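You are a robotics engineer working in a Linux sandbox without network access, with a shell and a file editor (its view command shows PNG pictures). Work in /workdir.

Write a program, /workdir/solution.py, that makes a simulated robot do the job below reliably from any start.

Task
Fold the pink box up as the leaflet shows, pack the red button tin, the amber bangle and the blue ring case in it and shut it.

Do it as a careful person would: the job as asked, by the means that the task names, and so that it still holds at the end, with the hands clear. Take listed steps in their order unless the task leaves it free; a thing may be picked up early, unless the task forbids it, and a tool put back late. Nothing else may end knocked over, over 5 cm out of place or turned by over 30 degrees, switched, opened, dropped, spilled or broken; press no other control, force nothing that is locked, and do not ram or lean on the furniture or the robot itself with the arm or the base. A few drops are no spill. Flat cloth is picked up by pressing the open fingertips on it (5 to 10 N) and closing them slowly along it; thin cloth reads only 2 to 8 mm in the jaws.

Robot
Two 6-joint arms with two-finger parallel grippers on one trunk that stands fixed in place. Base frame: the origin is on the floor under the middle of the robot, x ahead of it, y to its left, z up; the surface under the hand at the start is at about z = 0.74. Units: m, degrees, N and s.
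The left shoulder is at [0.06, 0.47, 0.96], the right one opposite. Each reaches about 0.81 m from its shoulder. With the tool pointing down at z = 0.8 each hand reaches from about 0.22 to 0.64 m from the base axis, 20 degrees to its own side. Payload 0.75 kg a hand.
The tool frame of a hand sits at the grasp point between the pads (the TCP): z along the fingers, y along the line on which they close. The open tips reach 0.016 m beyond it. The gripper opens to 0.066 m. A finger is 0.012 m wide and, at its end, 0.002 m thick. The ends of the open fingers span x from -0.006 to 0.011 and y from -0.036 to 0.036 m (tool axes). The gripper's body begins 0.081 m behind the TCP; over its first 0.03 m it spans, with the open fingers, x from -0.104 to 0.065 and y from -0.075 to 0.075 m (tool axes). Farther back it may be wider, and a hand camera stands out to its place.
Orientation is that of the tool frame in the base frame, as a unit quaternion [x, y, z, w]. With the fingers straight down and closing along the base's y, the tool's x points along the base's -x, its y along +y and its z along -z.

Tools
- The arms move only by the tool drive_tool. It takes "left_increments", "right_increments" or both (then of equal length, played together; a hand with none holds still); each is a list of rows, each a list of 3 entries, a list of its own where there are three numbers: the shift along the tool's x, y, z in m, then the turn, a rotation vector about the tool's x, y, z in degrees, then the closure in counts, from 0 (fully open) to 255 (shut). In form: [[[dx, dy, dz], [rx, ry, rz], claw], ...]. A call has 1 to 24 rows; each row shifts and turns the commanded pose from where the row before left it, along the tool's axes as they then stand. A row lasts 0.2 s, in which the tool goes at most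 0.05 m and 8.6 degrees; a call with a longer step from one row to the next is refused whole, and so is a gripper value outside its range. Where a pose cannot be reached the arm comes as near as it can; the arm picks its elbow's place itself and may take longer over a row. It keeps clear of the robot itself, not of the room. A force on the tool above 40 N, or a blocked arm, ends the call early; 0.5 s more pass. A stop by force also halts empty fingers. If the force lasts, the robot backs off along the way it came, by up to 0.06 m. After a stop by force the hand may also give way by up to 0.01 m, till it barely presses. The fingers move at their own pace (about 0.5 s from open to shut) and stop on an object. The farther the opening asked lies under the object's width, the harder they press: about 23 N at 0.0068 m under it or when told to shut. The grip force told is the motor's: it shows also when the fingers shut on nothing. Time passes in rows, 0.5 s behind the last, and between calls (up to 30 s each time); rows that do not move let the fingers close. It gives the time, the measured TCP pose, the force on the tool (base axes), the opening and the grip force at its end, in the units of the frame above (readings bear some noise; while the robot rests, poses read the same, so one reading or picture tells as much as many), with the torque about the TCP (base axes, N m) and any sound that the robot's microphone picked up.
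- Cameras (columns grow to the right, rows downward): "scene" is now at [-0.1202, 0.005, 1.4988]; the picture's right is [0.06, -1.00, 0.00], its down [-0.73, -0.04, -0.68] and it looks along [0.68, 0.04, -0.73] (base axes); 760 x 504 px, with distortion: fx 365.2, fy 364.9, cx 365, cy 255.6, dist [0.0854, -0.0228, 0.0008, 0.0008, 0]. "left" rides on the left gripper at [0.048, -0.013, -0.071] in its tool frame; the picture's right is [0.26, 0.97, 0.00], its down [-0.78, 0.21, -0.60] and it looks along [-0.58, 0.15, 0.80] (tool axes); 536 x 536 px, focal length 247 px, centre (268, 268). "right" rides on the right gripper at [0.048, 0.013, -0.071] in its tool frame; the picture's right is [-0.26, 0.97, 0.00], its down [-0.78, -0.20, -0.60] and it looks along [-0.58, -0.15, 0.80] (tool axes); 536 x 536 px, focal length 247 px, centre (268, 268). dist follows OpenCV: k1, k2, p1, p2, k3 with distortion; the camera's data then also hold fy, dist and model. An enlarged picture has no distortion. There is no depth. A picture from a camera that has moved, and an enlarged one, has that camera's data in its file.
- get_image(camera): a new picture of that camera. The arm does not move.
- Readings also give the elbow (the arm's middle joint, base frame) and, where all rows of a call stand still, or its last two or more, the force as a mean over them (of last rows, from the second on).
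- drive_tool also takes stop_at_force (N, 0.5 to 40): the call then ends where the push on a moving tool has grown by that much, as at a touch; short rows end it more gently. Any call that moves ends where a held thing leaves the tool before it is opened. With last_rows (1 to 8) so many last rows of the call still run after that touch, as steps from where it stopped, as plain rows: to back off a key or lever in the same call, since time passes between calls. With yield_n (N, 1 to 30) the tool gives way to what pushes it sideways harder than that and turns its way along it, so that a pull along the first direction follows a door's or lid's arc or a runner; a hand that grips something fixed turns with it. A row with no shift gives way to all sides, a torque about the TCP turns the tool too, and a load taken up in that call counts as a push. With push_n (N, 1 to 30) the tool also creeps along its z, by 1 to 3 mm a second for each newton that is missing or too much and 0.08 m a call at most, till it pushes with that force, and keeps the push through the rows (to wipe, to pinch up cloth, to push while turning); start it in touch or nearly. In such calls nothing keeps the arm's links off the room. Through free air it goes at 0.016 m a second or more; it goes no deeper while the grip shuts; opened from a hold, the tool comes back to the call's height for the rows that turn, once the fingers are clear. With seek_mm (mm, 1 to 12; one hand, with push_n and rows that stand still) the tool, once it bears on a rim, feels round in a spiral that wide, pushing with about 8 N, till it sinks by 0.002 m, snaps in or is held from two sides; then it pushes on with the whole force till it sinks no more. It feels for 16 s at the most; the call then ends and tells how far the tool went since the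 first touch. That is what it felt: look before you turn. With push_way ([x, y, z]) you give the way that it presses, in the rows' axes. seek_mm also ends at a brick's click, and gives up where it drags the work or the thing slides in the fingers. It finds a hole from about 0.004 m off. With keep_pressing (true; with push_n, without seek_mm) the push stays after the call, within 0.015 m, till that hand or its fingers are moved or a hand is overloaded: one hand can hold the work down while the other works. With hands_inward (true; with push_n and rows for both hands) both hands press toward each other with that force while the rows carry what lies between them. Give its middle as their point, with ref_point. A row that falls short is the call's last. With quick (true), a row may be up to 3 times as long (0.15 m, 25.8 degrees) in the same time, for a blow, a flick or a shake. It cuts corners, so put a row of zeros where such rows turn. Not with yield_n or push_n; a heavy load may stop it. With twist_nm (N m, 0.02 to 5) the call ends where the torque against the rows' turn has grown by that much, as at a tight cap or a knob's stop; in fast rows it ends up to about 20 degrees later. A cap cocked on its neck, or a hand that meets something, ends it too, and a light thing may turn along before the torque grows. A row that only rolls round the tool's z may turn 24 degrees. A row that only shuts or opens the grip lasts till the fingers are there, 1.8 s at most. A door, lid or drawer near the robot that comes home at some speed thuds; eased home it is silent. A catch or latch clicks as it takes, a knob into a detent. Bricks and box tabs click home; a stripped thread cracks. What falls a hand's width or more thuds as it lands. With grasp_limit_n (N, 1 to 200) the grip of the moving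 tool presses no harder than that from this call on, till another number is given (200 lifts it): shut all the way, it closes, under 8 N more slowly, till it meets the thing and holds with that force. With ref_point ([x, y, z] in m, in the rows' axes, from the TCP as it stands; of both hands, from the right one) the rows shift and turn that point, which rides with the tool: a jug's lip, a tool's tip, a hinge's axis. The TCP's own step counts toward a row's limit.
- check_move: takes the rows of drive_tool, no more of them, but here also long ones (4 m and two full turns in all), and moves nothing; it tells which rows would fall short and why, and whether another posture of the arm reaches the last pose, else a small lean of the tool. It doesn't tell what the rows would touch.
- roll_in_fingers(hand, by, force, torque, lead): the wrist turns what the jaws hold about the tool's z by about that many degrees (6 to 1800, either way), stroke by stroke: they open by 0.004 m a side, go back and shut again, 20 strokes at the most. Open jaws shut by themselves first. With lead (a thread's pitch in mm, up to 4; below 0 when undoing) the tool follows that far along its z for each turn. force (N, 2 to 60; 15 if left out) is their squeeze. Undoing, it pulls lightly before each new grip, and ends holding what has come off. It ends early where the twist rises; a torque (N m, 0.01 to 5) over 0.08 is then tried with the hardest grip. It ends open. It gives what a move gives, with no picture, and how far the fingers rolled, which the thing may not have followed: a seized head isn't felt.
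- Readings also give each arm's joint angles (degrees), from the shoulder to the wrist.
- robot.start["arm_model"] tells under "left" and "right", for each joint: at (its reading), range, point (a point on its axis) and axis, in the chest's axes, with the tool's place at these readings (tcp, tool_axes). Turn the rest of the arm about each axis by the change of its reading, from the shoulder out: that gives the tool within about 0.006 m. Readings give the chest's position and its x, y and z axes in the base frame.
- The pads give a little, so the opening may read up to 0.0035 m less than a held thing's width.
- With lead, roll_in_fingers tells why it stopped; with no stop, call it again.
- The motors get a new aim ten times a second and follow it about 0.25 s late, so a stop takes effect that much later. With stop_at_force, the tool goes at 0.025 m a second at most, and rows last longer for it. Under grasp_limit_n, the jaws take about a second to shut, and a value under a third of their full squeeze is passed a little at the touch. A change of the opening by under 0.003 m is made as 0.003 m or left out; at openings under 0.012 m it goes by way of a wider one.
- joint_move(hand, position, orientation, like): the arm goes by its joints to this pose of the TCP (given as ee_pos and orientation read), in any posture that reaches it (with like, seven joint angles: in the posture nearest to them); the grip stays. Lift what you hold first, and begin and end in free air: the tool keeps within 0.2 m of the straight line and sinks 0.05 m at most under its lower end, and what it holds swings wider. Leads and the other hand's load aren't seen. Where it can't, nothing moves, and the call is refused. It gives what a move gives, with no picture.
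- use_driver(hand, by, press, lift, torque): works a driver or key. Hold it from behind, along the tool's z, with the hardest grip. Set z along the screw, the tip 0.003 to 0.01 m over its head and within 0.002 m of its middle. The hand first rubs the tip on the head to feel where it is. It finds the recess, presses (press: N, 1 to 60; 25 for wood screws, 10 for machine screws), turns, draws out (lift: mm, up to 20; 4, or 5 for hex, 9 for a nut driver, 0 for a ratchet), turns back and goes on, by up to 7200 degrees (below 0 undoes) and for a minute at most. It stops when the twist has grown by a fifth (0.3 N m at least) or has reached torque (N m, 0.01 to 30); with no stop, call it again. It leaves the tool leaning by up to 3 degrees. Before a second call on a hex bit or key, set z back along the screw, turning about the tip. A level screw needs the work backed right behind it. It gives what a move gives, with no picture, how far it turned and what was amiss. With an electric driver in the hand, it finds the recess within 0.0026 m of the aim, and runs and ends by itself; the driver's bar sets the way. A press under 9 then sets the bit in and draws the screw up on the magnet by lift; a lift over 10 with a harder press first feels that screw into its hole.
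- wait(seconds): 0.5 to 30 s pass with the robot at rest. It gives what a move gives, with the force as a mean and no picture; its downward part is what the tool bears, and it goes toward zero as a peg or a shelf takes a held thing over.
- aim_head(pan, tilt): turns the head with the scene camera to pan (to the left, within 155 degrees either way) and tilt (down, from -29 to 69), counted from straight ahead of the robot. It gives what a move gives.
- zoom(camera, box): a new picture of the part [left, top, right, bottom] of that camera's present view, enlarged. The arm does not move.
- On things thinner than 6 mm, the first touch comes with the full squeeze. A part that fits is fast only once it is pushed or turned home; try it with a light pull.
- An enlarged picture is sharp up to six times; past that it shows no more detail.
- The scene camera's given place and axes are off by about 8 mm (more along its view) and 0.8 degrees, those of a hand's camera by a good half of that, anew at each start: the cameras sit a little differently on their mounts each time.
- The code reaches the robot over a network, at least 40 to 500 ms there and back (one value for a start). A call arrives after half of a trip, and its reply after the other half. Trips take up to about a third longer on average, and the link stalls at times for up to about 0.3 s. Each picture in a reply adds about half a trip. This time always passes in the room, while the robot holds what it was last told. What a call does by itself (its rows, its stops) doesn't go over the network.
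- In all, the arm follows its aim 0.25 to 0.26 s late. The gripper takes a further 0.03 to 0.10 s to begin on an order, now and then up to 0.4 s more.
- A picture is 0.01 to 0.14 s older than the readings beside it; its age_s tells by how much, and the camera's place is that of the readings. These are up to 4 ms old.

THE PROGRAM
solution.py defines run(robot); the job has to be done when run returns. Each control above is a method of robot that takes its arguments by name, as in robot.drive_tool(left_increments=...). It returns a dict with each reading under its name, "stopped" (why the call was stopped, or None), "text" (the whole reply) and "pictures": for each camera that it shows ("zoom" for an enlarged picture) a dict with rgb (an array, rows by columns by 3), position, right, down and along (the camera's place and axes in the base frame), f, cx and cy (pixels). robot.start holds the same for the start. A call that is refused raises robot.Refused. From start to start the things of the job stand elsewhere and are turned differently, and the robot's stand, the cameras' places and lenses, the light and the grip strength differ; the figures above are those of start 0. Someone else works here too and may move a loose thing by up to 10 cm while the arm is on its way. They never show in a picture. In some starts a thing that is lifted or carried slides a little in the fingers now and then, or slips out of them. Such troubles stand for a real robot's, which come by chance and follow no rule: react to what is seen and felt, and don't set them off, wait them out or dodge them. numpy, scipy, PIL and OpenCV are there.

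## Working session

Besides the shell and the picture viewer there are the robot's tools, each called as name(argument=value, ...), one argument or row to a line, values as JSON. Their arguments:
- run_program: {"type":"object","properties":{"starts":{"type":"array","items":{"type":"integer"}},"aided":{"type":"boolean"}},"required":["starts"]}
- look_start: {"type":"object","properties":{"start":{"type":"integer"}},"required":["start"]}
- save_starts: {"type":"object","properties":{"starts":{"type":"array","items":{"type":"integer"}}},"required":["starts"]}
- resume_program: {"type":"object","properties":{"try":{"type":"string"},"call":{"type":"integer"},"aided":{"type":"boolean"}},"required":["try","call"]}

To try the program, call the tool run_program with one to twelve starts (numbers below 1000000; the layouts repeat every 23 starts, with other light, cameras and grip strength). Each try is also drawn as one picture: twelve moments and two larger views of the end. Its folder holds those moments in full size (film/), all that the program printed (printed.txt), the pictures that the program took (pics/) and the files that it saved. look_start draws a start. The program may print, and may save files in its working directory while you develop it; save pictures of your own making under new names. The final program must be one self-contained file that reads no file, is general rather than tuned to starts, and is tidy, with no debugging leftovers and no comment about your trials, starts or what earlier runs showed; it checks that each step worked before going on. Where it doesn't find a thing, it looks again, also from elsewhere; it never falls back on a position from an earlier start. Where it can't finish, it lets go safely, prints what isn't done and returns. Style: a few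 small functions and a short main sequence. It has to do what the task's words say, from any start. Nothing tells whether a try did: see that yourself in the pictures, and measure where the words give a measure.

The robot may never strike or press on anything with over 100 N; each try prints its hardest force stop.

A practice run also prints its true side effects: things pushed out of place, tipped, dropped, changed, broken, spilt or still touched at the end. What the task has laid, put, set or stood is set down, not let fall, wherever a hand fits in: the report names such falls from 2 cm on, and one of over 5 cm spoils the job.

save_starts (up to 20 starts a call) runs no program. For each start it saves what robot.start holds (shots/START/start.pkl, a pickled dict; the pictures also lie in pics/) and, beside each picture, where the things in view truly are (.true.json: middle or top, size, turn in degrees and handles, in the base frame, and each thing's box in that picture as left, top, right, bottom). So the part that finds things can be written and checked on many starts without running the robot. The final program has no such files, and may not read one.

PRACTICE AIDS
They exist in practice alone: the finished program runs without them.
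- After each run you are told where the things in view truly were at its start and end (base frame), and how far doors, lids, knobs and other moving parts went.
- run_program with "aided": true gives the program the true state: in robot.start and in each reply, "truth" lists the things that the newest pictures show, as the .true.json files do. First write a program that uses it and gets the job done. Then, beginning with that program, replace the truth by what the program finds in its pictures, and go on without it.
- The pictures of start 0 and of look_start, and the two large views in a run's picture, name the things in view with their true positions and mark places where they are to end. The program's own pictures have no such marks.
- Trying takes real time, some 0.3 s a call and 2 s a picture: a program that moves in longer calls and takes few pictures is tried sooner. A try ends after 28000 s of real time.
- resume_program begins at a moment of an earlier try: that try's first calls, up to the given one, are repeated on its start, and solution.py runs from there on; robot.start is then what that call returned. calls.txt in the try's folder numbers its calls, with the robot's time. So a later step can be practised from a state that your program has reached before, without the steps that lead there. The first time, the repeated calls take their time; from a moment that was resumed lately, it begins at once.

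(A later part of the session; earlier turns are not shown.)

```bash
cd /workdir && cat src/f_front.py src/g_lid.py src/h_things.py src/i_main.py
```

```text
# ---------------------------------------------------------------- the front wall


class Fork:
    """The left hand astride the front wall, closing along the box's length.

    A step is the place of one fingertip (y, z), the hand's lean out over the front and its opening, in mm and degrees.
    """

    def __init__(self, g, across=0):
        self.g, self.across = g, across

    def pose(self, side, y, z, lean, opening):
        return self.g.at(mm(self.across, y, z), rot(X, -lean) @ frame(-Z, Y), pad(side, opening / 1000))

    def come(self, side, *steps):
        self.g.travel("left", self.pose(side, *steps[0]), steps[0][3] / 1000, height=0.13)
        self.g.settle("left", [self.pose(side, *step) for step in steps[1:]], within=0.0015)

    def go(self, side, *steps, press=0, rest=2, **options):
        self.g.move("left", [self.pose(side, *step) for step in steps], openings=[step[3] / 1000 for step in steps],
                    push=-press * Z, point=pad(side, steps[-1][3] / 1000), step=0.008, turn=3, rest=rest, **options)
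        self.g.say("fork", "left", pad(side, self.g.opening("left")))

    def lift(self, *angles):
        """Carry the front's free edge on the outer finger, from one angle of the wall to another."""
        steps = []
        for angle in np.linspace(*angles, 9):
            lean = np.clip(88 - angle, 4, 40)
            a, b = np.radians([angle, lean + 5])
            steps.append((76 + 108 * np.cos(a) - 18 * np.sin(b), max(108 * np.sin(a) - 18 * np.cos(b), 2), lean, 40))
        self.go(1, *steps)


def start_front(g):
    """Tip the box by its far wall to get a finger under the front, and bend that up far enough to stay off the table."""
    carry(g, "far", np.array([0.32, -0.115, 0]))
    held, fork = g.arms["right"].pose, Fork(g, 55)
    g.move("right", [(held[0] + 0.024 * Z, held[1])], step=0.006, rest=2)
    g.say("tipped", "right")
    fork.come(1, (215, 25, 40, 40), (200, 4, 40, 40))
    fork.go(1, (174, 3, 40, 40))
    g.move("right", [held], push=-7 * Z, step=0.006)
    fork.lift(6, 42)
    g.call("wait", seconds=5)
    fork.lift(42, 14)
    fork.go(1, (205, 14, 40, 40), (215, 60, 40, 40))
    g.move("right", [held], rest=0)
    leave_edge(g, "right", 0.034)


def crease_top(g):
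    """Stand the front up, then press it flat with the inner finger while the outer one folds its top up."""
    fork = Fork(g)
    fork.come(1, (215, 40, 40, 40), (200, 6, 40, 40))
    fork.lift(10, 86)
    g.call("wait", seconds=5)
    fork.go(-1, (68, 80, 2, 44), (96, 55, 0, 44))
    fork.go(-1, (101, 32, 0, 42), (110, 20, 0, 40))
    fork.go(-1, (115, 10, 0, 36), (116, 2, 0, 34), press=8)
    fork.go(-1, (116, 2, 0, 20), press=12)
    fork.go(-1, (116, 2, -16, 13), press=12, grasp_limit_n=14)
    g.call("wait", seconds=8)
    fork.go(-1, (116, 2, -4, 50), press=6, grasp_limit_n=200)
    fork.go(-1, (108, 25, 0, 56), (100, 60, 0, 66), (100, 100, 0, 66))


def roll_front(g):
    """The inner finger brings the front up by its bent top, then rolls the inner wall down while the outer one backs it."""
    fork = Fork(g)
    fork.come(-1, (180, 75, 46, 42), (152, 40, 46, 42))
    fork.go(-1, (140, 38, 46, 42), (126, 48, 46, 42), (112, 57, 46, 42), (95, 64, 46, 42))
    fork.go(-1, (76, 67, 46, 42))
    fork.go(-1, (60, 66, 46, 42))
    fork.go(1, (78, 34, 46, 42))
    fork.go(1, (77, 30, 40, 42), press=2)
    fork.go(1, (77, 28, 34, 42), press=4)
    fork.go(1, (77, 26, 28, 40), press=5, grasp_limit_n=20)
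    fork.go(1, (77, 24, 22, 36), press=5)
    fork.go(1, (77, 22, 12, 26), press=4)
    fork.go(1, (77, 22, 2, 16), press=4)
    for _ in range(5):
        fork.go(1, (77, 17, 4, 0), rest=3, grasp_limit_n=200)
        if g.opening("left") < 0.0105:
            break
        g.call("wait", seconds=5)
        fork.go(1, (78, 17, 4, 24))
        fork.go(1, (77, 11, 4, 24))
        fork.go(1, (77, 11, 8, 0), rest=3)
    for lean, press in ((3, 6), (0, 12), (-2, 18), (-4, 24), (-4, 28), (-5, 32), (-6, 36)):
        if g.clicks >= 2 or g.opening("left") > 0.018 or g.force("left")[2] > 33:
            break
        fork.go(1, (77, 19, lean, 0), press=press, rest=3, grasp_limit_n=200)
    g.move("left", [g.tool("left")])
    leave_edge(g, "left", 0.03)


def fold_front(g):
    """Fold the front wall up and roll its inner half over the ears until both tabs click."""
    def backed(action):
        hold(g, "right", mm(0, -46, 2), aim(35, 90, 90), 15)
        action(g)
        let_go(g, "right")

    def locked():
        if g.clicks >= 2:
            for name, angle in (("front", 89.5), ("top", 82), ("inner", 97.5), ("far", 90), ("near", 90)):
                g.belief.expect(name, angle, 0.5)
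            return g.survey({ear: (80, 100) for ear in CREASES if ear.endswith("back ear")})
        g.survey(folds)

    folds = {"front": (0, 90), "top": (0, 90), "inner": (0, 90)}
    g.until(lambda: g.survey({"front": (0, 60)})["front"] > 7, lambda: start_front(g), "the front does not come up")
    g.mark("started")
    g.until(lambda: g.survey({"front": (0, 90), "top": (0, 90)})["top"] > 30, lambda: backed(crease_top),
            "the front's top does not bend")
    g.mark("creased")
    g.until(locked, lambda: backed(roll_front), "the front's tabs do not click home")
# ---------------------------------------------------------------- the lid


def on_lid(back, lid, out):
    """The point on the outside of the lid that lies `out` mm from its crease, at these fold angles."""
    return put(panel_poses({"back": back, "lid": lid})["lid"], mm(0, -128.3 - out, -1))


def on_flap(back, lid, flap, depth=-1):
    """The point of the flap that lies 30 mm from its crease."""
    return put(panel_poses({"back": back, "lid": lid, "flap": flap})["flap"], mm(0, -300.5, depth))


def raise_lid(g, top=58):
    """Lift the lid by its flap, so that it stays off the table."""
    def pose(back):
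        taut = rot(X, -back) @ mm(0, -min(back / 3, 3), 0)
        return g.at(on_flap(back, 0, flap, 0) + taut, rot(X, 90 - flap - 0.9 * back) @ aim(0, 0, 90))

    flap, start = g.belief.angles["flap"], g.belief.angles["back"]
    take_edge(g, "right", pose(start))
    g.move("right", [pose(back) for back in np.linspace(start, top, 9)], step=0.015, rest=2)
    g.say("raised", "right")
    g.call("wait", seconds=5)
    g.move("right", [pose(back) for back in np.linspace(top, 25, 4)], step=0.015, rest=0)
    leave_edge(g, "right")


def pusher(g, point, lean, opening=0):
    return g.at(point, aim(lean, 90, 90), pad(1, opening))


def straddle(g, lid, gap=0):
    """The open right hand with one fingertip on the lid and the other `gap` mm behind the back wall's top."""
    slope = np.radians(90 - lid)
    lean = 90 - lid + np.degrees(np.arcsin((13 * np.cos(slope) - gap * np.sin(slope)) / 66))
    return g.at(mm(0, -76.7 - gap, 41.6), aim(lean, 90, 90), pad(-1))


def push_lid(g, *poses, **options):
    g.move("right", poses, step=0.012, turn=3, rest=2, **options)
    g.say("lid", "right", pad(1, g.opening("right")))
    if np.linalg.norm(g.force("right")) > 16:
        raise Trouble("the lid jams")


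def swing_lid(g):
    """Get under the lid and push it up and over until its wings are in the box."""
    g.travel("right", pusher(g, mm(0, -310, 14), 42), 0, height=0.2)
    push_lid(g, *(pusher(g, on_lid(back, 0, out), lean) for back, out, lean in
                  ((5, 128, 42), (14, 124, 49), (26, 120, 55), (44, 114, 56), (62, 106, 55), (76, 96, 52))))
    push_lid(g, pusher(g, on_lid(84, 4, 70), 48, OPEN), pusher(g, on_lid(90, 10, 52), 47, OPEN), openings=[OPEN, OPEN])
    for lid, out, lean in ((25, 54, 48), (38, 57, 46), (48, 58, 44)):
        push_lid(g, pusher(g, on_lid(90, lid, out), lean, OPEN))


def push_back(g):
    """Stand the back wall up under a lid that is bent already, so that the wings ride over the ears."""
    def pose(back, opening=0):
        return g.at(on_lid(back, 0, -6), aim(45, 90, 90), pad(-1, opening))

    g.travel("right", pusher(g, mm(0, -160, 25), 43), 0, height=0.2)
    for backs in ((40, 52, 64), (76,), (90,)):
        push_lid(g, *map(pose, backs))
    push_lid(g, pose(90, OPEN), openings=[OPEN])


def tuck_flap(g, flap=114):
    """The left fingertip bends the flap in and takes it behind the front wall while the lid comes down."""
    def tucker(lid, flap):
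        return g.at(on_flap(90, lid, flap), aim(46, -90, 0))

    push_lid(g, straddle(g, 57, -1.5))
    g.belief.expect("back", 90, 1)
    g.belief.expect("lid", 56, 3)
    g.move("left", [g.tool("left")], rest=0)
    g.move("left", [g.at(mm(0, 110, 80), aim(46, -90, 0)), g.at(mm(0, 115, 135), aim(46, -90, 0))])
    if g.measure({"lid": (40, 76), "flap": (10, 90)}) > 0.09:
        raise Trouble("the lid has not come over")
    lid, rest = g.belief.angles["lid"], g.belief.angles["flap"]
    g.move("left", [tucker(lid - 1, angle) for angle in np.linspace(rest - 20, flap, 6)], step=0.008, rest=2)
    g.say("tucked", "left")
    for goal in (77, 79, 81):
        lids = np.linspace(lid, goal, int(goal - lid) // 4 + 2)[1:]
        g.drive({"left": g.plan("left", [tucker(min(angle, 78), flap) for angle in lids]),
                 "right": g.plan("right", [straddle(g, angle) for angle in lids])}, rest=2)
        g.say("both", "left")
        g.belief.expect("flap", flap, 3)
        lid, place = goal, g.belief.place
        if g.measure({"lid": (54, 86)}) < 0.04 and g.belief.angles["lid"] > 72.5:
            g.belief.x[Belief.BOX] = place
            break
    g.shift("left", mm(0, 50, 25))
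    push_lid(g, straddle(g, 84))
    push_lid(g, straddle(g, 92))
    g.call("wait", seconds=8)
    g.say("shut")
    g.shift("right", mm(0, -15, 30))
    g.shift("right", 0.13 * Z)
    for name, angle in (("back", 88), ("lid", 92), ("flap", 87)):
        g.belief.expect(name, angle, 1)


def shut_box(g):
    def close():
        bring(g, 0.36, -0.04)
        hold(g, "left", mm(0, 70.5, 54.5), aim(46, -90, 0), 16)
        if g.belief.angles["back"] < 14:
            raise_lid(g)
        (push_back if g.belief.angles["lid"] > 30 else swing_lid)(g)
        tuck_flap(g)

    def shut():
        angles = g.survey({"lid": (0, 100), "back": (0, 92), "flap": (30, 95)})
        return angles["back"] + angles["lid"] > 174

    g.until(shut, close, "the lid does not stay shut")
# ---------------------------------------------------------------- moving the things

LOW_CARRY, HIGH_CARRY = 0.038, 0.07
LEANS = (0, 13, -13, 26, -26, 39, -39)
ASIDE = [np.array([x, y]) for x in np.arange(0.29, 0.56, 0.02) for y in np.arange(0.19, 0.36, 0.02)]


def spot_thing(g, thing):
    """Where a thing stands, and points that fill the box's panels and the other things on the table."""
    for hand in HANDS:
        g.park(hand)
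    picture = g.close_up([[x, y, TABLE] for x in (0.22, 0.7) for y in (-0.13, 0.44)])
    camera = g.belief.camera("scene", picture)
    place = find_thing(picture, camera, thing)
    for x, y in ((0.3, 0.3), (0.3, 0.05), (0.45, 0.15), (0.45, 0.35)):
        if place is None:
            g.travel("left", (np.array([x, y, TABLE + 0.2]), aim(0, 0, 90)), OPEN)
            place = see_thing(g, thing)
    if place is None:
        raise Trouble(f"the {thing.name} is not to be seen")
    hue, colour, light = picture.colours()
    taken = sample(((colour > 0.3) & (light > 0.3) & (hue < 300)) * 1.0, picture.project(camera, PLAN + 0.02 * Z)) > 0.9
    large = cv2.morphologyEx(taken.astype(np.uint8), cv2.MORPH_OPEN, np.ones((17, 17)))
    small = taken & (np.linalg.norm(PLAN[..., :2] - place[:2], axis=2) > 0.044)
    tops = np.vstack([PLAN[small] + 0.024 * Z, PLAN[cv2.dilate(large, np.ones((5, 5))) > 0] + 0.05 * Z,
                      put(g.belief.box(), card_points(g.belief.angles))])
    g.say(f"spotted {thing.name}", thing=thing, place=place)
    return place, cKDTree(np.vstack([tops - depth * Z for depth in np.arange(0, 0.05, 0.008)]))


def see_thing(g, thing):
    picture = g.picture("left")
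    return find_thing(picture, g.belief.camera("left", picture, g.joints("left")), thing)


def holding(thing, place, lean):
    """The pose of the tool that holds a thing which stands at (x, y, yaw)."""
    axes = rot(Y, lean) @ aim(0, 0, 90)
    return comp(standing(place), (thing.grip - axes @ TIP, axes))


def ease(thing, place, lean):
    """How easily the left arm holds a thing there and lifts it."""
    p, R = holding(thing, place, lean)
    return min(comfort("left", [(p, R), (p + 0.08 * Z, R)]), 8)


def room(thing, place, lean, taken):
    """How many mm, up to 12, the hand that takes a thing there keeps from everything else."""
    points = put(holding(thing, place, lean), hand_points(thing.wide))
    return 1000 * min(taken.query(points, distance_upper_bound=0.02)[0].min(), points[:, 2].min() - TABLE + 0.012, 0.012)


def choose_grip(thing, place, taken):
    """The way round and the lean at which the arm is at ease and the hand has room."""
    def merit(choice):
        return 5 * ease(thing, *choice) + 5 * room(thing, *choice, taken) - abs(choice[1]) + np.cos(choice[0][2])

    turns = np.radians(np.arange(0, 360, 90 if thing.square else 30)) + place[2] * thing.square
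    return max(((np.r_[place[:2], turn], lean) for turn in turns for lean in LEANS), key=merit)


def holds(g, thing):
    return abs(g.opening("left") - thing.width) < min(0.7 * thing.width, 0.008)


def pick(g, thing, place, lean):
    """Come over a thing, line up on it with the hand's camera and grip it; tells where it stands."""
    for _ in range(4):
        p, R = holding(thing, place, lean)
        g.travel("left", (p - 0.055 * R[:, 2], R), thing.wide, height=0.1 if g.arms["left"].pose[0][2] > 0.86 else 0)
        seen = see_thing(g, thing)
        g.say(f"over {thing.name}", thing=thing, place=seen)
        if seen is None:
            break
        if np.linalg.norm(seen[:2] - place[:2]) > 0.03:
            raise Trouble(f"the {thing.name} has moved")
        turn = (seen[2] - place[2] + np.pi / 4) % (np.pi / 2) - np.pi / 4
        off, place = np.linalg.norm(seen[:2] - place[:2]), np.r_[seen[:2], place[2] + turn * thing.square]
        if off < 0.006:
            break
    p, R = holding(thing, place, lean)
    g.settle("left", [(p - 0.03 * R[:, 2], R)], within=0.0015)
    g.move("left", [(p, R)], step=0.01, rest=2)
    g.grip("left", 0, grasp_limit_n=18, rest=7)
    g.say("picked", "left")
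    if not holds(g, thing):
        raise Trouble(f"the {thing.name} is not in the fingers")
    return place


def set_down(g, thing, place, lean, height):
    """Carry the held thing at this height and lower it at (x, y, yaw); tells whether it came down to the table."""
    p, R = holding(thing, place, lean)
    if not (g.travel("left", (p + height * Z, R), height=height) and holds(g, thing)
            and g.move("left", [(p + 0.002 * Z, R)], step=0.012, rest=2)):
        raise Trouble(f"the {thing.name} slipped out")
    g.say("set", "left")
    return g.tool("left")[0][2] < p[2] + 0.008


def move_thing(g, thing, place, goal, lean, height):
    """Take a thing to its goal, or back again where something is in the way there."""
    place = pick(g, thing, place, lean)
    if not set_down(g, thing, goal, lean, height):
        set_down(g, thing, place, lean, HIGH_CARRY)
    g.grip("left", thing.width + 0.012, grasp_limit_n=200, rest=3)
    g.shift("left", -0.07 * g.arms["left"].pose[1][:, 2])


def put_aside(g, thing, place, taken):
    """Move a thing to a free spot left of the box, within easy reach."""
    def merit(goal):
        free = min(taken.query(standing(goal)[0])[0], 0.075)
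        far = max(np.linalg.norm(goal[:2] - shoulder("left")[:2]) - 0.53, 0) + np.abs(goal - place) @ [0.04, 0.04, 0.003]
        return 10 * ease(thing, goal, lean) + 10 * room(thing, goal, lean, taken) + 1000 * (free - far)

    place, lean = choose_grip(thing, place, taken)
    goal = max((np.r_[spot, place[2] + np.radians(turn)] for spot in ASIDE for turn in range(-90, 91, 30)), key=merit)
    load = np.vstack([put(holding(thing, np.zeros(3), lean), hand_points(thing.wide)) - TABLE * Z, thing.corners])
    swept = np.vstack([put(standing(place + t * (goal - place)), load) for t in np.linspace(0, 1, 30)])
    clear = taken.query(swept + (LOW_CARRY - 0.006) * Z)[0].min() > 0.006
    g.say(f"aside {place} {goal} {lean} {clear} {merit(goal):.0f}")
    move_thing(g, thing, place, goal, lean, LOW_CARRY if clear else HIGH_CARRY)


def clear_table(g):
    """Take the things out of the way of the folding."""
    def aside():
        seen[:] = spot_thing(g, thing)
        return seen[0][1] > 0.165

    seen = []
    for thing in THINGS:
        g.until(aside, lambda: put_aside(g, thing, *seen), f"the {thing.name} stays in the way", tries=5)


def pack(g, thing, slack, tries):
    """Put a thing in the box, within `slack` of its place and clear of where the wings and the flap come."""
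    def inside():
        g.survey()
        bring(g, 0.35, 0.03)
        seen[:] = spot_thing(g, thing)
        corners = put(comp(inv(g.belief.box()), standing(seen[0])), thing.corners)[:, :2]
        return ((corners > mm(-78, -73)).all() and (corners < mm(78, 60)).all()
                and np.linalg.norm(corners.mean(0) - thing.slot[:2]) < slack)

    def put_in():
        place, lean = choose_grip(thing, *seen)
        if abs(lean) > 15:
            return put_aside(g, thing, *seen)
        move_thing(g, thing, place, np.r_[put(g.belief.box(), thing.slot)[:2], g.belief.place[2]], lean, HIGH_CARRY)

    seen = []
    g.until(inside, put_in, f"the {thing.name} does not go in", tries)


def pack_things(g):
    for thing in THINGS:
        with suppress(Trouble):
            pack(g, thing, 0.025, 5)
    for thing in THINGS:
        pack(g, thing, 0.1, 3)
# ---------------------------------------------------------------- the job


def learn_hands(g):
    """Look at the flat blank with each hand from several sides, to learn how far the arms are off their readings."""
    x, y, _ = g.belief.place
    for hand, s in (("right", -1), ("left", 1)):
        middle = np.array([np.clip(x, 0.35, 0.4), s * max(s * y, -0.05), TABLE])
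        for point, axes in ((mm(-60, 60 * s, 110), aim(15, -90 * s, 90)), (mm(-50, 40 * s, 90), aim(35, -110 * s, 90 - 50 * s)),
                            (mm(20, 50 * s, 80), aim(25, -20 * s, 90 - 90 * s))):
            g.move(hand, [(middle + point - axes @ TIP, axes)], rest=3)
            g.say(f"looked {g.look(hand)}")
        g.park(hand)


def find_blank(g):
    for hand in HANDS:
        g.park(hand)
    g.call("aim_head", pan=0, tilt=54)
    g.scene = g.picture("scene")
    g.search({}, 180)
    g.survey()
    learn_hands(g)


def place_blank(g):
    g.survey()
    bring(g, 0.34, -0.15)
    learn_hands(g)
    g.belief.trust_scene()


STEPS = (("finding the blank", find_blank), ("making room", clear_table), ("placing the blank", place_blank),
         ("the side walls", fold_side_walls), ("the ears", fold_all_ears), ("the front wall", fold_front),
         ("the wings and the flap", fold_wings_and_flap), ("packing", pack_things), ("shutting the lid", shut_box))


def run(robot):
    g, left = Rig(robot), list(STEPS)
    try:
        while left:
            left[0][1](g)
            del left[0]
    except (Trouble, robot.Refused) as trouble:
        print(f"Stopped because {trouble}. Not done: {', '.join(name for name, _ in left)}.")
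    g.withdraw()
```

```bash
cd /workdir && cat src/a_geometry.py src/c_belief.py; cat dev/debug.py; cat dev/mk.sh dev/sum.sh dev/brief.sh dev/part.sh
```

```text
"""Fold the pink mailer box, pack the three things in it and shut it."""
from contextlib import suppress
from copy import deepcopy
from itertools import product
from typing import NamedTuple

import cv2
import numpy as np
from scipy.optimize import least_squares
from scipy.spatial import cKDTree
from scipy.spatial.transform import Rotation

# ---------------------------------------------------------------- geometry
# A pose is a pair (position, rotation matrix).

X, Y, Z = np.eye(3)
TABLE = 0.74
HANDS = ("left", "right")
OTHER = {"left": "right", "right": "left"}


def unit(v):
    v = np.asarray(v, float)
    return v / np.linalg.norm(v)


def expm(w):
    return cv2.Rodrigues(np.array(w, float))[0]


def logm(R):
    return Rotation.from_matrix(R).as_rotvec()


def rot(axis, degrees):
    return expm(unit(axis) * np.radians(degrees))


def comp(A, B):
    return A[0] + A[1] @ B[0], A[1] @ B[1]


def inv(A):
    return -A[1].T @ A[0], A[1].T


def put(A, points):
    return np.asarray(points, float) @ A[1].T + A[0]


def nudge(A, x):
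    """The pose shifted and turned by x along its own axes."""
    return comp(A, (x[:3], expm(x[3:6])))


def change(A, B):
    p, R = comp(inv(A), B)
    return np.r_[p, logm(R)]


def frame(z, y):
    z = unit(z)
    y = unit(np.asarray(y, float) - z * np.dot(y, z))
    return np.column_stack([np.cross(y, z), y, z])


def aim(lean, toward, closing):
    """Tool axes: leaning `lean` degrees, tips toward the azimuth `toward`; upright, y lies at the azimuth `closing`."""
    return rot(rot(Z, toward) @ -Y, lean) @ frame(-Z, rot(Z, closing) @ X)


def mm(*values):
    return np.array(values, float) / 1000


# ---------------------------------------------------------------- the arms

UPPER, FORE, WRIST = 0.3058, 0.3, 0.1998
LOW = np.array([-175, -104, 2, -125, 10, -175])
HIGH = np.array([175, 70, 178, 125, 126, 175])
STIFFNESS = np.array([63, 270, 220, 25, 45, 10])
SAG = np.array([0, 2.15, 1.85, 2.6, 0, 0])
TOOL_AXES = np.array([[0, 0, 1.0], [0, 1, 0], [-1, 0, 0]])
OPEN = 0.066


def shoulder(hand):
    return np.array([0.06, 0.47 if hand == "left" else -0.47, 0.96])


def chain(hand, q):
    """The joints' axes, a point on each, and the tool's pose."""
    s = 1 if hand == "right" else -1
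    links = (shoulder(hand), 0 * X, 0.0595 * X + 0.3 * Z, FORE * X, 0 * X, 0 * X)
    p, R, axes, points = np.zeros(3), np.eye(3), [], []
    for axis, link, angle in zip((s * Z, Y, Y, s * X, Y, s * X), links, q - np.array([0, 0, 90, 0, 0, 0])):
        p = p + R @ link
        axes.append(R @ axis)
        points.append(p)
        R = R @ expm(axis * np.radians(angle))
    return np.array(axes), np.array(points), (p + WRIST * R[:, 0], R @ TOOL_AXES)


def joints_for(hand, pose, like=None):
    """Elbow-up joint angles for a pose (nearest to `like`), and the reach that is left."""
    s = 1 if hand == "right" else -1
    w = pose[0] - WRIST * pose[1][:, 2] - shoulder(hand)
    heading, out, far = np.arctan2(w[1], w[0]), np.hypot(w[0], w[1]), np.linalg.norm(w)
    up = np.arctan2(w[2], out) + np.arccos(min(1, (UPPER**2 + far**2 - FORE**2) / (2 * UPPER * far)))
    fore = np.arctan2(w[2] - UPPER * np.sin(up), out - UPPER * np.cos(up))
    M = (expm(Z * heading) @ expm(-Y * fore)).T @ pose[1] @ TOOL_AXES.T
    q2 = 78.78 - np.degrees(up)
    options = []
    for k in (1, -1):
        wrist = np.degrees([s * np.arctan2(k * M[1, 0], -k * M[2, 0]), k * np.arccos(np.clip(M[0, 0], -1, 1)),
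                            s * np.arctan2(k * M[0, 1], k * M[0, 2])])
        q = np.r_[s * np.degrees(heading), q2, 90 - np.degrees(fore) - q2, wrist]
        options.append(q if like is None else like + (q - like + 180) % 360 - 180)
    q = options[0] if like is None else min(options, key=lambda q: np.abs(q - like).sum())
    return q, UPPER + FORE - far


def comfort(hand, poses):
    """How far the arm stays from the ends of its joints' ranges and of its reach along these poses, in degrees or mm."""
    q, spare = joints_for(hand, poses[0])[0], []
    for pose in poses:
        q, reach = joints_for(hand, pose, q)
        spare.append(min((q - LOW).min(), (HIGH - q).min(), 1000 * reach - 5))
    return min(spare)


def pad(side, opening=OPEN):
    """The end of one finger's gripping face, in the tool's frame."""
    return np.array([0.003, side * opening / 2, 0.016])


TIP = pad(0)


def finger(side, opening=OPEN, length=0.03):
    """The corners of a finger's wedge, from its end back."""
    return np.array([(x, side * y, 0.016 - b) for b in (0, length)
                     for x in (-0.0018 - 0.343 * b, 0.008 + 0.209 * b)
                     for y in (opening / 2 + 0.091 * b, opening / 2 + 0.0021 + 0.413 * b)])


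def hand_points(opening):
    """Points on the fingers and on those faces of the gripper's body and cameras that look toward the tips."""
    faces = [mm(x, y, z) for x0, x1, half, z in ((-35, 35, 77, -74), (35, 66, 20, -52), (-118, -35, 25, -100))
             for x in np.linspace(x0, x1, 8) for y in np.linspace(-half, half, half // 5 + 1)]
    return np.vstack([faces] + [finger(side, opening, length) for side in (1, -1) for length in mm(15, 30, 45, 60)])


def lowest(axes, opening=OPEN):
    """The lowest corner of the fingers' ends, in the tool's frame, when the tool has these axes."""
    corners = np.vstack([finger(side, opening)[:4] for side in (1, -1)])
    heights = corners @ axes[2]
    return corners[heights < heights.min() + 1e-4].mean(0)


# ---------------------------------------------------------------- the blank
# Box frame: origin under the middle of the floor, y toward the front wall, x toward the far side.


def blank():
    """Each panel's parent, a point on its crease, its way out from there and its outline."""
    def strip(half):
        return half + [(-x, y) for x, y in half[::-1]]

    panels = {
        "floor": (None, (0, 0), (0, 0), strip([(86.3, -75.7), (86.3, 75.4)])),
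        "front": ("floor", (0, 75.4), (0, 1), strip([(86.3, 75.4), (86.3, 127.9)])),
        "top": ("front", (0, 127.9), (0, 1), strip([(83.5, 127.9), (83.5, 133.8)])),
        "inner": ("top", (0, 133.8), (0, 1), strip([(83.3, 133.8), (80.4, 183.3), (65.6, 183.3), (62.2, 185.8),
                                                    (32.4, 185.8), (29.1, 183.3)])),
        "back": ("floor", (0, -75.7), (0, -1), strip([(86.3, -128.3), (86.3, -75.7)])),
        "lid": ("back", (0, -128.3), (0, -1), strip([(82.3, -270.5), (82.3, -128.3)])),
        "flap": ("lid", (0, -270.5), (0, -1), strip([(65.7, -314.3), (77.3, -270.5)])),
    }
    wall = [(86.3, -72.7), (138.2, -72.7), (138.2, 72.7), (86.3, 72.7)]
    ear = [(88.8, 72.7), (136.3, 72.7), (136.3, 111.4), (126.3, 131.3), (88.8, 131.3)]
    wing = [(82.3, -264.2), (126.6, -246.7), (126.6, -182.7), (118.3, -166), (109.2, -151.7), (100.2, -141.7),
            (91.1, -135.5), (82.3, -133.7)]
    for s, side in ((1, "far"), (-1, "near")):
        panels[side] = ("floor", (s * 86.3, 0), (s, 0), [(s * x, y) for x, y in wall][::s])
        panels[side + " wing"] = ("lid", (s * 82.3, 0), (s, 0), [(s * x, y) for x, y in wing][::s])
        for e, end in ((1, " front ear"), (-1, " back ear")):
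            panels[side + end] = (side, (0, e * 72.7), (0, e), [(s * x, e * y) for x, y in ear][::s * e])
    return {name: (parent, mm(*at, 0), np.array([*out, 0.0]), np.array([mm(*p, 0) for p in outline]))
            for name, (parent, at, out, outline) in panels.items()}


PANELS = blank()
CREASES = list(PANELS)[1:]


def panel_poses(angles):
    poses = {"floor": (0.001 * Z, np.eye(3))}
    for name in CREASES:
        parent, at, out, _ = PANELS[name]
        R = expm(np.array([out[1], -out[0], 0]) * np.radians(angles.get(name, 0)))
        poses[name] = comp(poses[parent], (at - R @ at, R))
    return poses


def rim(outline, gap=0.003):
    """Points along an outline, and its direction at each."""
    points, ways = [], []
    for a, b in zip(outline, np.roll(outline, -1, 0)):
        n = int(np.linalg.norm(b - a) / gap)
        points += [a + (b - a) * (i + 0.5) / n for i in range(n)]
        ways += [unit(b - a)] * n
    return np.array(points), np.array(ways)


RIMS = {name: rim(panel[3]) for name, panel in PANELS.items()}


def cut_edge(name):
    """The points of a panel's rim that lie on no crease."""
    creases = [PANELS[other][1:3] for other in CREASES if name in (other, PANELS[other][0])]
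    points = RIMS[name][0]
    return points[np.all([abs((points - at) @ out) > 1e-4 for at, out in creases], 0)]


CUTS = {name: cut_edge(name) for name in CREASES}


def card_points(angles):
    """Points along all the panels' rims, in the box frame."""
    return np.vstack([put(pose, RIMS[name][0]) for name, pose in panel_poses(angles).items()])


def hidden(eye, points, poses):
    """Which points lie behind a panel, seen from the eye."""
    behind = np.zeros(len(points), bool)
    for name, pose in poses.items():
        e, p, outline = put(inv(pose), eye), put(inv(pose), points), PANELS[name][3][:, :2]
        t = e[2] / (e[2] - p[:, 2:] + 1e-12)
        hit = e[:2] + t * (p[:, :2] - e[:2])
        behind |= ((t > 0) & (t < 0.996) & (hit > outline.min(0)) & (hit < outline.max(0))).all(1)
    return behind


def standing(place):
    """The pose of something that stands on the table at (x, y, yaw)."""
    return np.array([place[0], place[1], TABLE]), expm(Z * place[2])


# ---------------------------------------------------------------- the things to pack


class Thing(NamedTuple):
    name: str
    hues: tuple
    colours: tuple  # saturations at which it may stand out
    contrast: float  # the least by which it does
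    fringe: float  # thinner patches of its colour are the edges of other things
    corners: np.ndarray
    square: bool
    width: float  # between the jaws
    wide: float  # the opening that goes over it
    grip: np.ndarray  # where the fingertips go
    slot: np.ndarray  # its place in the box


def prism(radius, height, sides):
    return np.array([rot(Z, (i + 0.5) * 360 / sides) @ mm(radius, 0, z) for i in range(sides) for z in (0, height)])


THINGS = (
    Thing("amber bangle", (13, 38), (0.42, 0.6), -1, 0, prism(29, 18, 24), False, 0.004, 0.03, mm(0, 27, 6), mm(8, -36, 0)),
    Thing("red button tin", (-5, 13), (0.27, 0.36, 0.43, 0.5), 0.1, 0.012, prism(26, 19, 24), False, 0.052,
          OPEN, mm(0, 0, 6), mm(-34, 16, 0)),
    Thing("blue ring case", (208, 246), (0.27,), -1, 0.003, prism(31, 24, 4), True, 0.045, OPEN, mm(0, 0, 7),
          mm(45, 20, 0)))
# ---------------------------------------------------------------- what the robot believes


class Belief:
    """A Kalman filter over the arms' and cameras' errors, the box's pose and its fold angles."""

    JOINTS = {"left": slice(0, 6), "right": slice(6, 12)}
    SHIFT = {"left": slice(12, 15), "right": slice(15, 18)}
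    CAMERA = {"left": slice(18, 24), "right": slice(24, 30), "scene": slice(30, 36)}
    BOX, FOLDS = slice(36, 39), slice(39, 39 + len(CREASES))

    def __init__(self):
        arm, mount = np.radians([1, 1, 1.3, 3.5, 1.5, 3.5]), mm(0.7, 0.7, 0.7, 5, 5, 5)
        self.P = np.diag(np.r_[arm, arm, [0.001] * 6, mount, mount, mm(6, 6, 12, 14, 14, 14),
                               0.04, 0.04, 0.1, [0.002] * len(CREASES)] ** 2)
        self.x = np.zeros(len(self.P))
        self.mount = {}

    def box(self, x=None):
        return standing((self.x if x is None else x)[self.BOX])

    @property
    def angles(self):
        return dict(zip(CREASES, np.degrees(self.x[self.FOLDS])))

    def expect(self, name, degrees, doubt):
        """Start afresh on a fold angle."""
        i = self.FOLDS.start + CREASES.index(name)
        self.P[i], self.P[:, i] = 0, 0
        self.x[i], self.P[i, i] = np.radians(degrees), np.radians(doubt) ** 2

    @property
    def place(self):
        return self.x[self.BOX].copy()

    def trust_scene(self):
        """From now on take the scene camera's pose as known."""
        self.P[self.CAMERA["scene"]], self.P[:, self.CAMERA["scene"]] = 0, 0

    def doubt_box(self, metres):
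        self.P[self.BOX, self.BOX] += np.diag(np.array([metres, metres, 6 * metres]) ** 2)

    def tool(self, hand, q, x=None):
        """Where the tool is when its joints read so."""
        x = self.x if x is None else x
        p, R = chain(hand, q + np.degrees(x[self.JOINTS[hand]]))[2]
        return p + x[self.SHIFT[hand]], R

    def joints(self, hand, pose, like):
        """What the joints read when the tool is truly at a pose."""
        q = joints_for(hand, (pose[0] - self.x[self.SHIFT[hand]], pose[1]), like)[0]
        return q - np.degrees(self.x[self.JOINTS[hand]])

    def camera(self, name, picture, q=None, x=None):
        """The true pose of the camera that took a picture."""
        x = self.x if x is None else x
        pose = picture.pose if name == "scene" else comp(self.tool(name, q, x), self.mount[name])
        return nudge(pose, x[self.CAMERA[name]])

    def view(self, name, picture, q=None, x=None):
        """The same in the box frame."""
        return comp(inv(self.box(x)), self.camera(name, picture, q, x))

    def update(self, name, picture, q=None, reaches=(30, 20, 12, 8, 5, 3, 3), least=40):
        """Take in a picture of the box; tells how many edge points agree with the result."""
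        now, steps = self.view(name, picture, q), np.eye(len(self.x))
        G = np.stack([change(now, self.view(name, picture, q, self.x + 1e-4 * d)) / 1e-4 for d in steps], 1)
        G = np.vstack([G, steps[self.FOLDS]])
        slack = mm(0.5, 0.5, 0.5, 1, 1, 1) if name == "scene" else mm(0.8, 0.8, 0.8, 4, 4, 4)
        before = G @ self.P @ G.T + np.diag(np.r_[slack, [0.003] * len(CREASES)] ** 2)
        y, after, agree = fit_card(picture, now, self.angles, before, reaches)
        if agree >= least:
            gain = self.P @ G.T @ np.linalg.inv(before)
            self.x = self.x + gain @ y
            self.P = self.P - gain @ (before - after) @ gain.T
        return agree


import pickle, traceback, time
np.set_printoptions(precision=4, suppress=True, linewidth=170)
LOG = open('log.txt', 'w')
def log(*a): print(*a, file=LOG); LOG.flush()
NAMES={'front wall':'front','wall top':'top','inner wall':'inner','back wall':'back','lid':'lid','lid flap':'flap','left side':'far','right side':'near','left front ear':'far front ear','left back ear':'far back ear','right front ear':'near front ear','right back ear':'near back ear','left lid wing':'far wing','right lid wing':'near wing'}
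def short(k): return k if ' ' not in k else k[0]+''.join(w[0] for w in k.split()[1:]).upper()
def overlay(pic,camera,ang):
    im=pic.data['rgb'][...,::-1].copy()
    for k,T in panel_poses(ang).items(): cv2.polylines(im,[np.round(np.clip(pic.project(camera,put(T,PANELS[k][3])),-4000,4000)*8).astype(np.int32)],True,(0,255,0),1,cv2.LINE_AA,3)
    return im
class Dev(Rig):
    def __init__(s,robot):
        s.T={}; s.last={}; s.n=0; s.k=0
        if robot.start['time_s']>0:
            st=pickle.load(open('/workdir/dev/state.pkl','rb')); s.__dict__.update(st); s.belief=Belief(); s.belief.__dict__.update(st['belief']); s.scene=Picture(st['scene']); s.arms={h:Arm(None) for h in HANDS}; [s.arms[h].__dict__.update(st['arms'][h]) for h in HANDS]; s.robot=robot; s.readings.update(robot.start)
        else: super().__init__(robot)
        s.note(robot.start)
    def note(s,r):
        for t in r.get('truth',[]): s.T[t['name'].replace('pink box ','')]=t
    def call(s,c,**a):
        r=super().call(c,**a); s.n+=1; s.note(r)
        if r.get('stopped'): log('   STOP',s.n,r['stopped'][:110])
        for l in r['text'].split('\n'):
            if any(w in l for w in('sound','heard','click','thud','short','out of reach')): log('   TEXT',s.n,l[:150])
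        return r
    def mark(s,name):
        st={k:v for k,v in s.__dict__.items() if k not in('robot','say')}; st['belief']=dict(s.belief.__dict__); st['arms']={h:dict(a.__dict__) for h,a in s.arms.items()}; st['scene']=s.scene.data; st['readings']={k:v for k,v in s.readings.items() if k!='pictures'}
        pickle.dump(st,open(f'state_{s.n}.pkl','wb')); log('== mark',name,'call',s.n,'t',s.readings['time_s'])
    def true_angles(s): return {NAMES[k]:t['now'] for k,t in s.T.items() if k in NAMES}
    def measure(s,folds):
        s.folds=folds; s.before=dict(s.belief.__dict__,x=s.belief.x.copy(),P=s.belief.P.copy()); return super().measure(folds)
    def say(s,tag,h=None,F=TIP,picture=None,thing=None,place=None):
        b=s.T.get('pink box'); B=s.belief.box(); o=f'{s.n} {tag:7s}'
        if h:
            T=comp(inv(B),s.tool(h)); o+=f" {h[0]} {(put(T,F)*1000).round(1)} F{(B[1].T@s.force(h)).round(0)} op{s.opening(h)*1000:.0f}/{s.readings[h+'_gripper_force']:.0f}"
        if picture:
            o+=' '+' '.join(f"<{short(k)} {s.belief.angles[k]:.0f}/{s.true_angles().get(k,-99):.0f}>" for k in s.folds)+f" at{(s.belief.place*[1000,1000,57.3]).round().astype(int)}"
            cv2.imwrite(f'fit_{s.n}.jpg',overlay(picture,s.belief.view('scene',picture),s.belief.angles))
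            pickle.dump((dict(picture.data,rgb=cv2.imencode('.png',picture.data['rgb'])[1]),s.before,s.folds,s.true_angles()),open(f'fit_{s.n}.pkl','wb'))
        if thing:
            t=s.T.get(thing.name); o+=' none' if place is None else f" {(place*[1000,1000,57.3,1000]).round().astype(int)}"+(f" err{((place[:2]-t['centre'][:2])*1000).round()} {(np.degrees(place[2])-t['yaw']+45)%90-45:.0f} tilt{t['tilt']}" if t else '')
        o+=' '+' '.join(f'{short(k)}={v:.0f}' if abs(v)>9 else f'{short(k)}={v}' for k,v in s.true_angles().items() if abs(v)>2.5 and abs(v-s.last.get(k,0))>1.5); s.last=s.true_angles()
        if b: o+=f" box{((np.array(b['centre'])-B[0])*1000).round().astype(int)}{(b['yaw']-np.degrees(s.belief.x[38]))%360-180:.0f} {b['tilt'] or ''}"
        log(o)
    def snap(s,P=None,r=0.1):
        P=put(s.belief.box(),np.zeros(3) if P is None else P); return s.close_up([P-r*Y,P+r*Y])
def steps(g,a=0,b=9):
    for i in range(a,b):
        STEPS[i][1](g); g.mark(f'after {i} {STEPS[i][0]}')
def run(robot):
    g=Dev(robot)
    try: main(g)
    except Exception: log(traceback.format_exc()[-700:])
    g.mark('end')
#!/bin/bash
cat /workdir/src/[a-y]_*.py /workdir/dev/debug.py - > /workdir/solution.py
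#!/bin/bash
# sum.sh n: marks, troubles and stops of the last n runs
cd /workdir; for d in $(ls -d runs/* | tail -${1:-1}); do echo "## $d: $(grep '== mark after' $d/log.txt | sed 's/== mark after \([0-9]\).* call \([0-9]*\).*/\1@\2/' | tr '\n' ' ')"; grep -e TROUBLE -e STOP -e thud -e 'Trouble:' -e Error $d/log.txt | grep -v 'left the tool' | sed 's/stopped in row//; s/the force on the tool passed its limit//; s/(the readings.*//; s/ box\[.*//' | cut -c1-110 | head -${2:-12}; done
#!/bin/bash
# brief.sh [run]: the log without the fine steps
cd /workdir; d=${1:-$(ls -d runs/* | tail -1)}
grep -v -e felt -e ' b[-0-9]' -e wiped -e held -e 'measured.*[0-9]  at' -e slid -e pressed -e looked $d/log.txt | cut -c1-${2:-135}
#!/bin/bash
# part.sh from to [run]: the log between two calls
cd /workdir; d=${3:-$(ls -d runs/* | tail -1)}
awk -v a=$1 -v b=$2 '{n=($1=="STOP"||$1=="TEXT")?$2:$1} n+0>=a && n+0<=b' $d/log.txt | grep -v -e felt -e slid -e pressed | cut -c1-125
```

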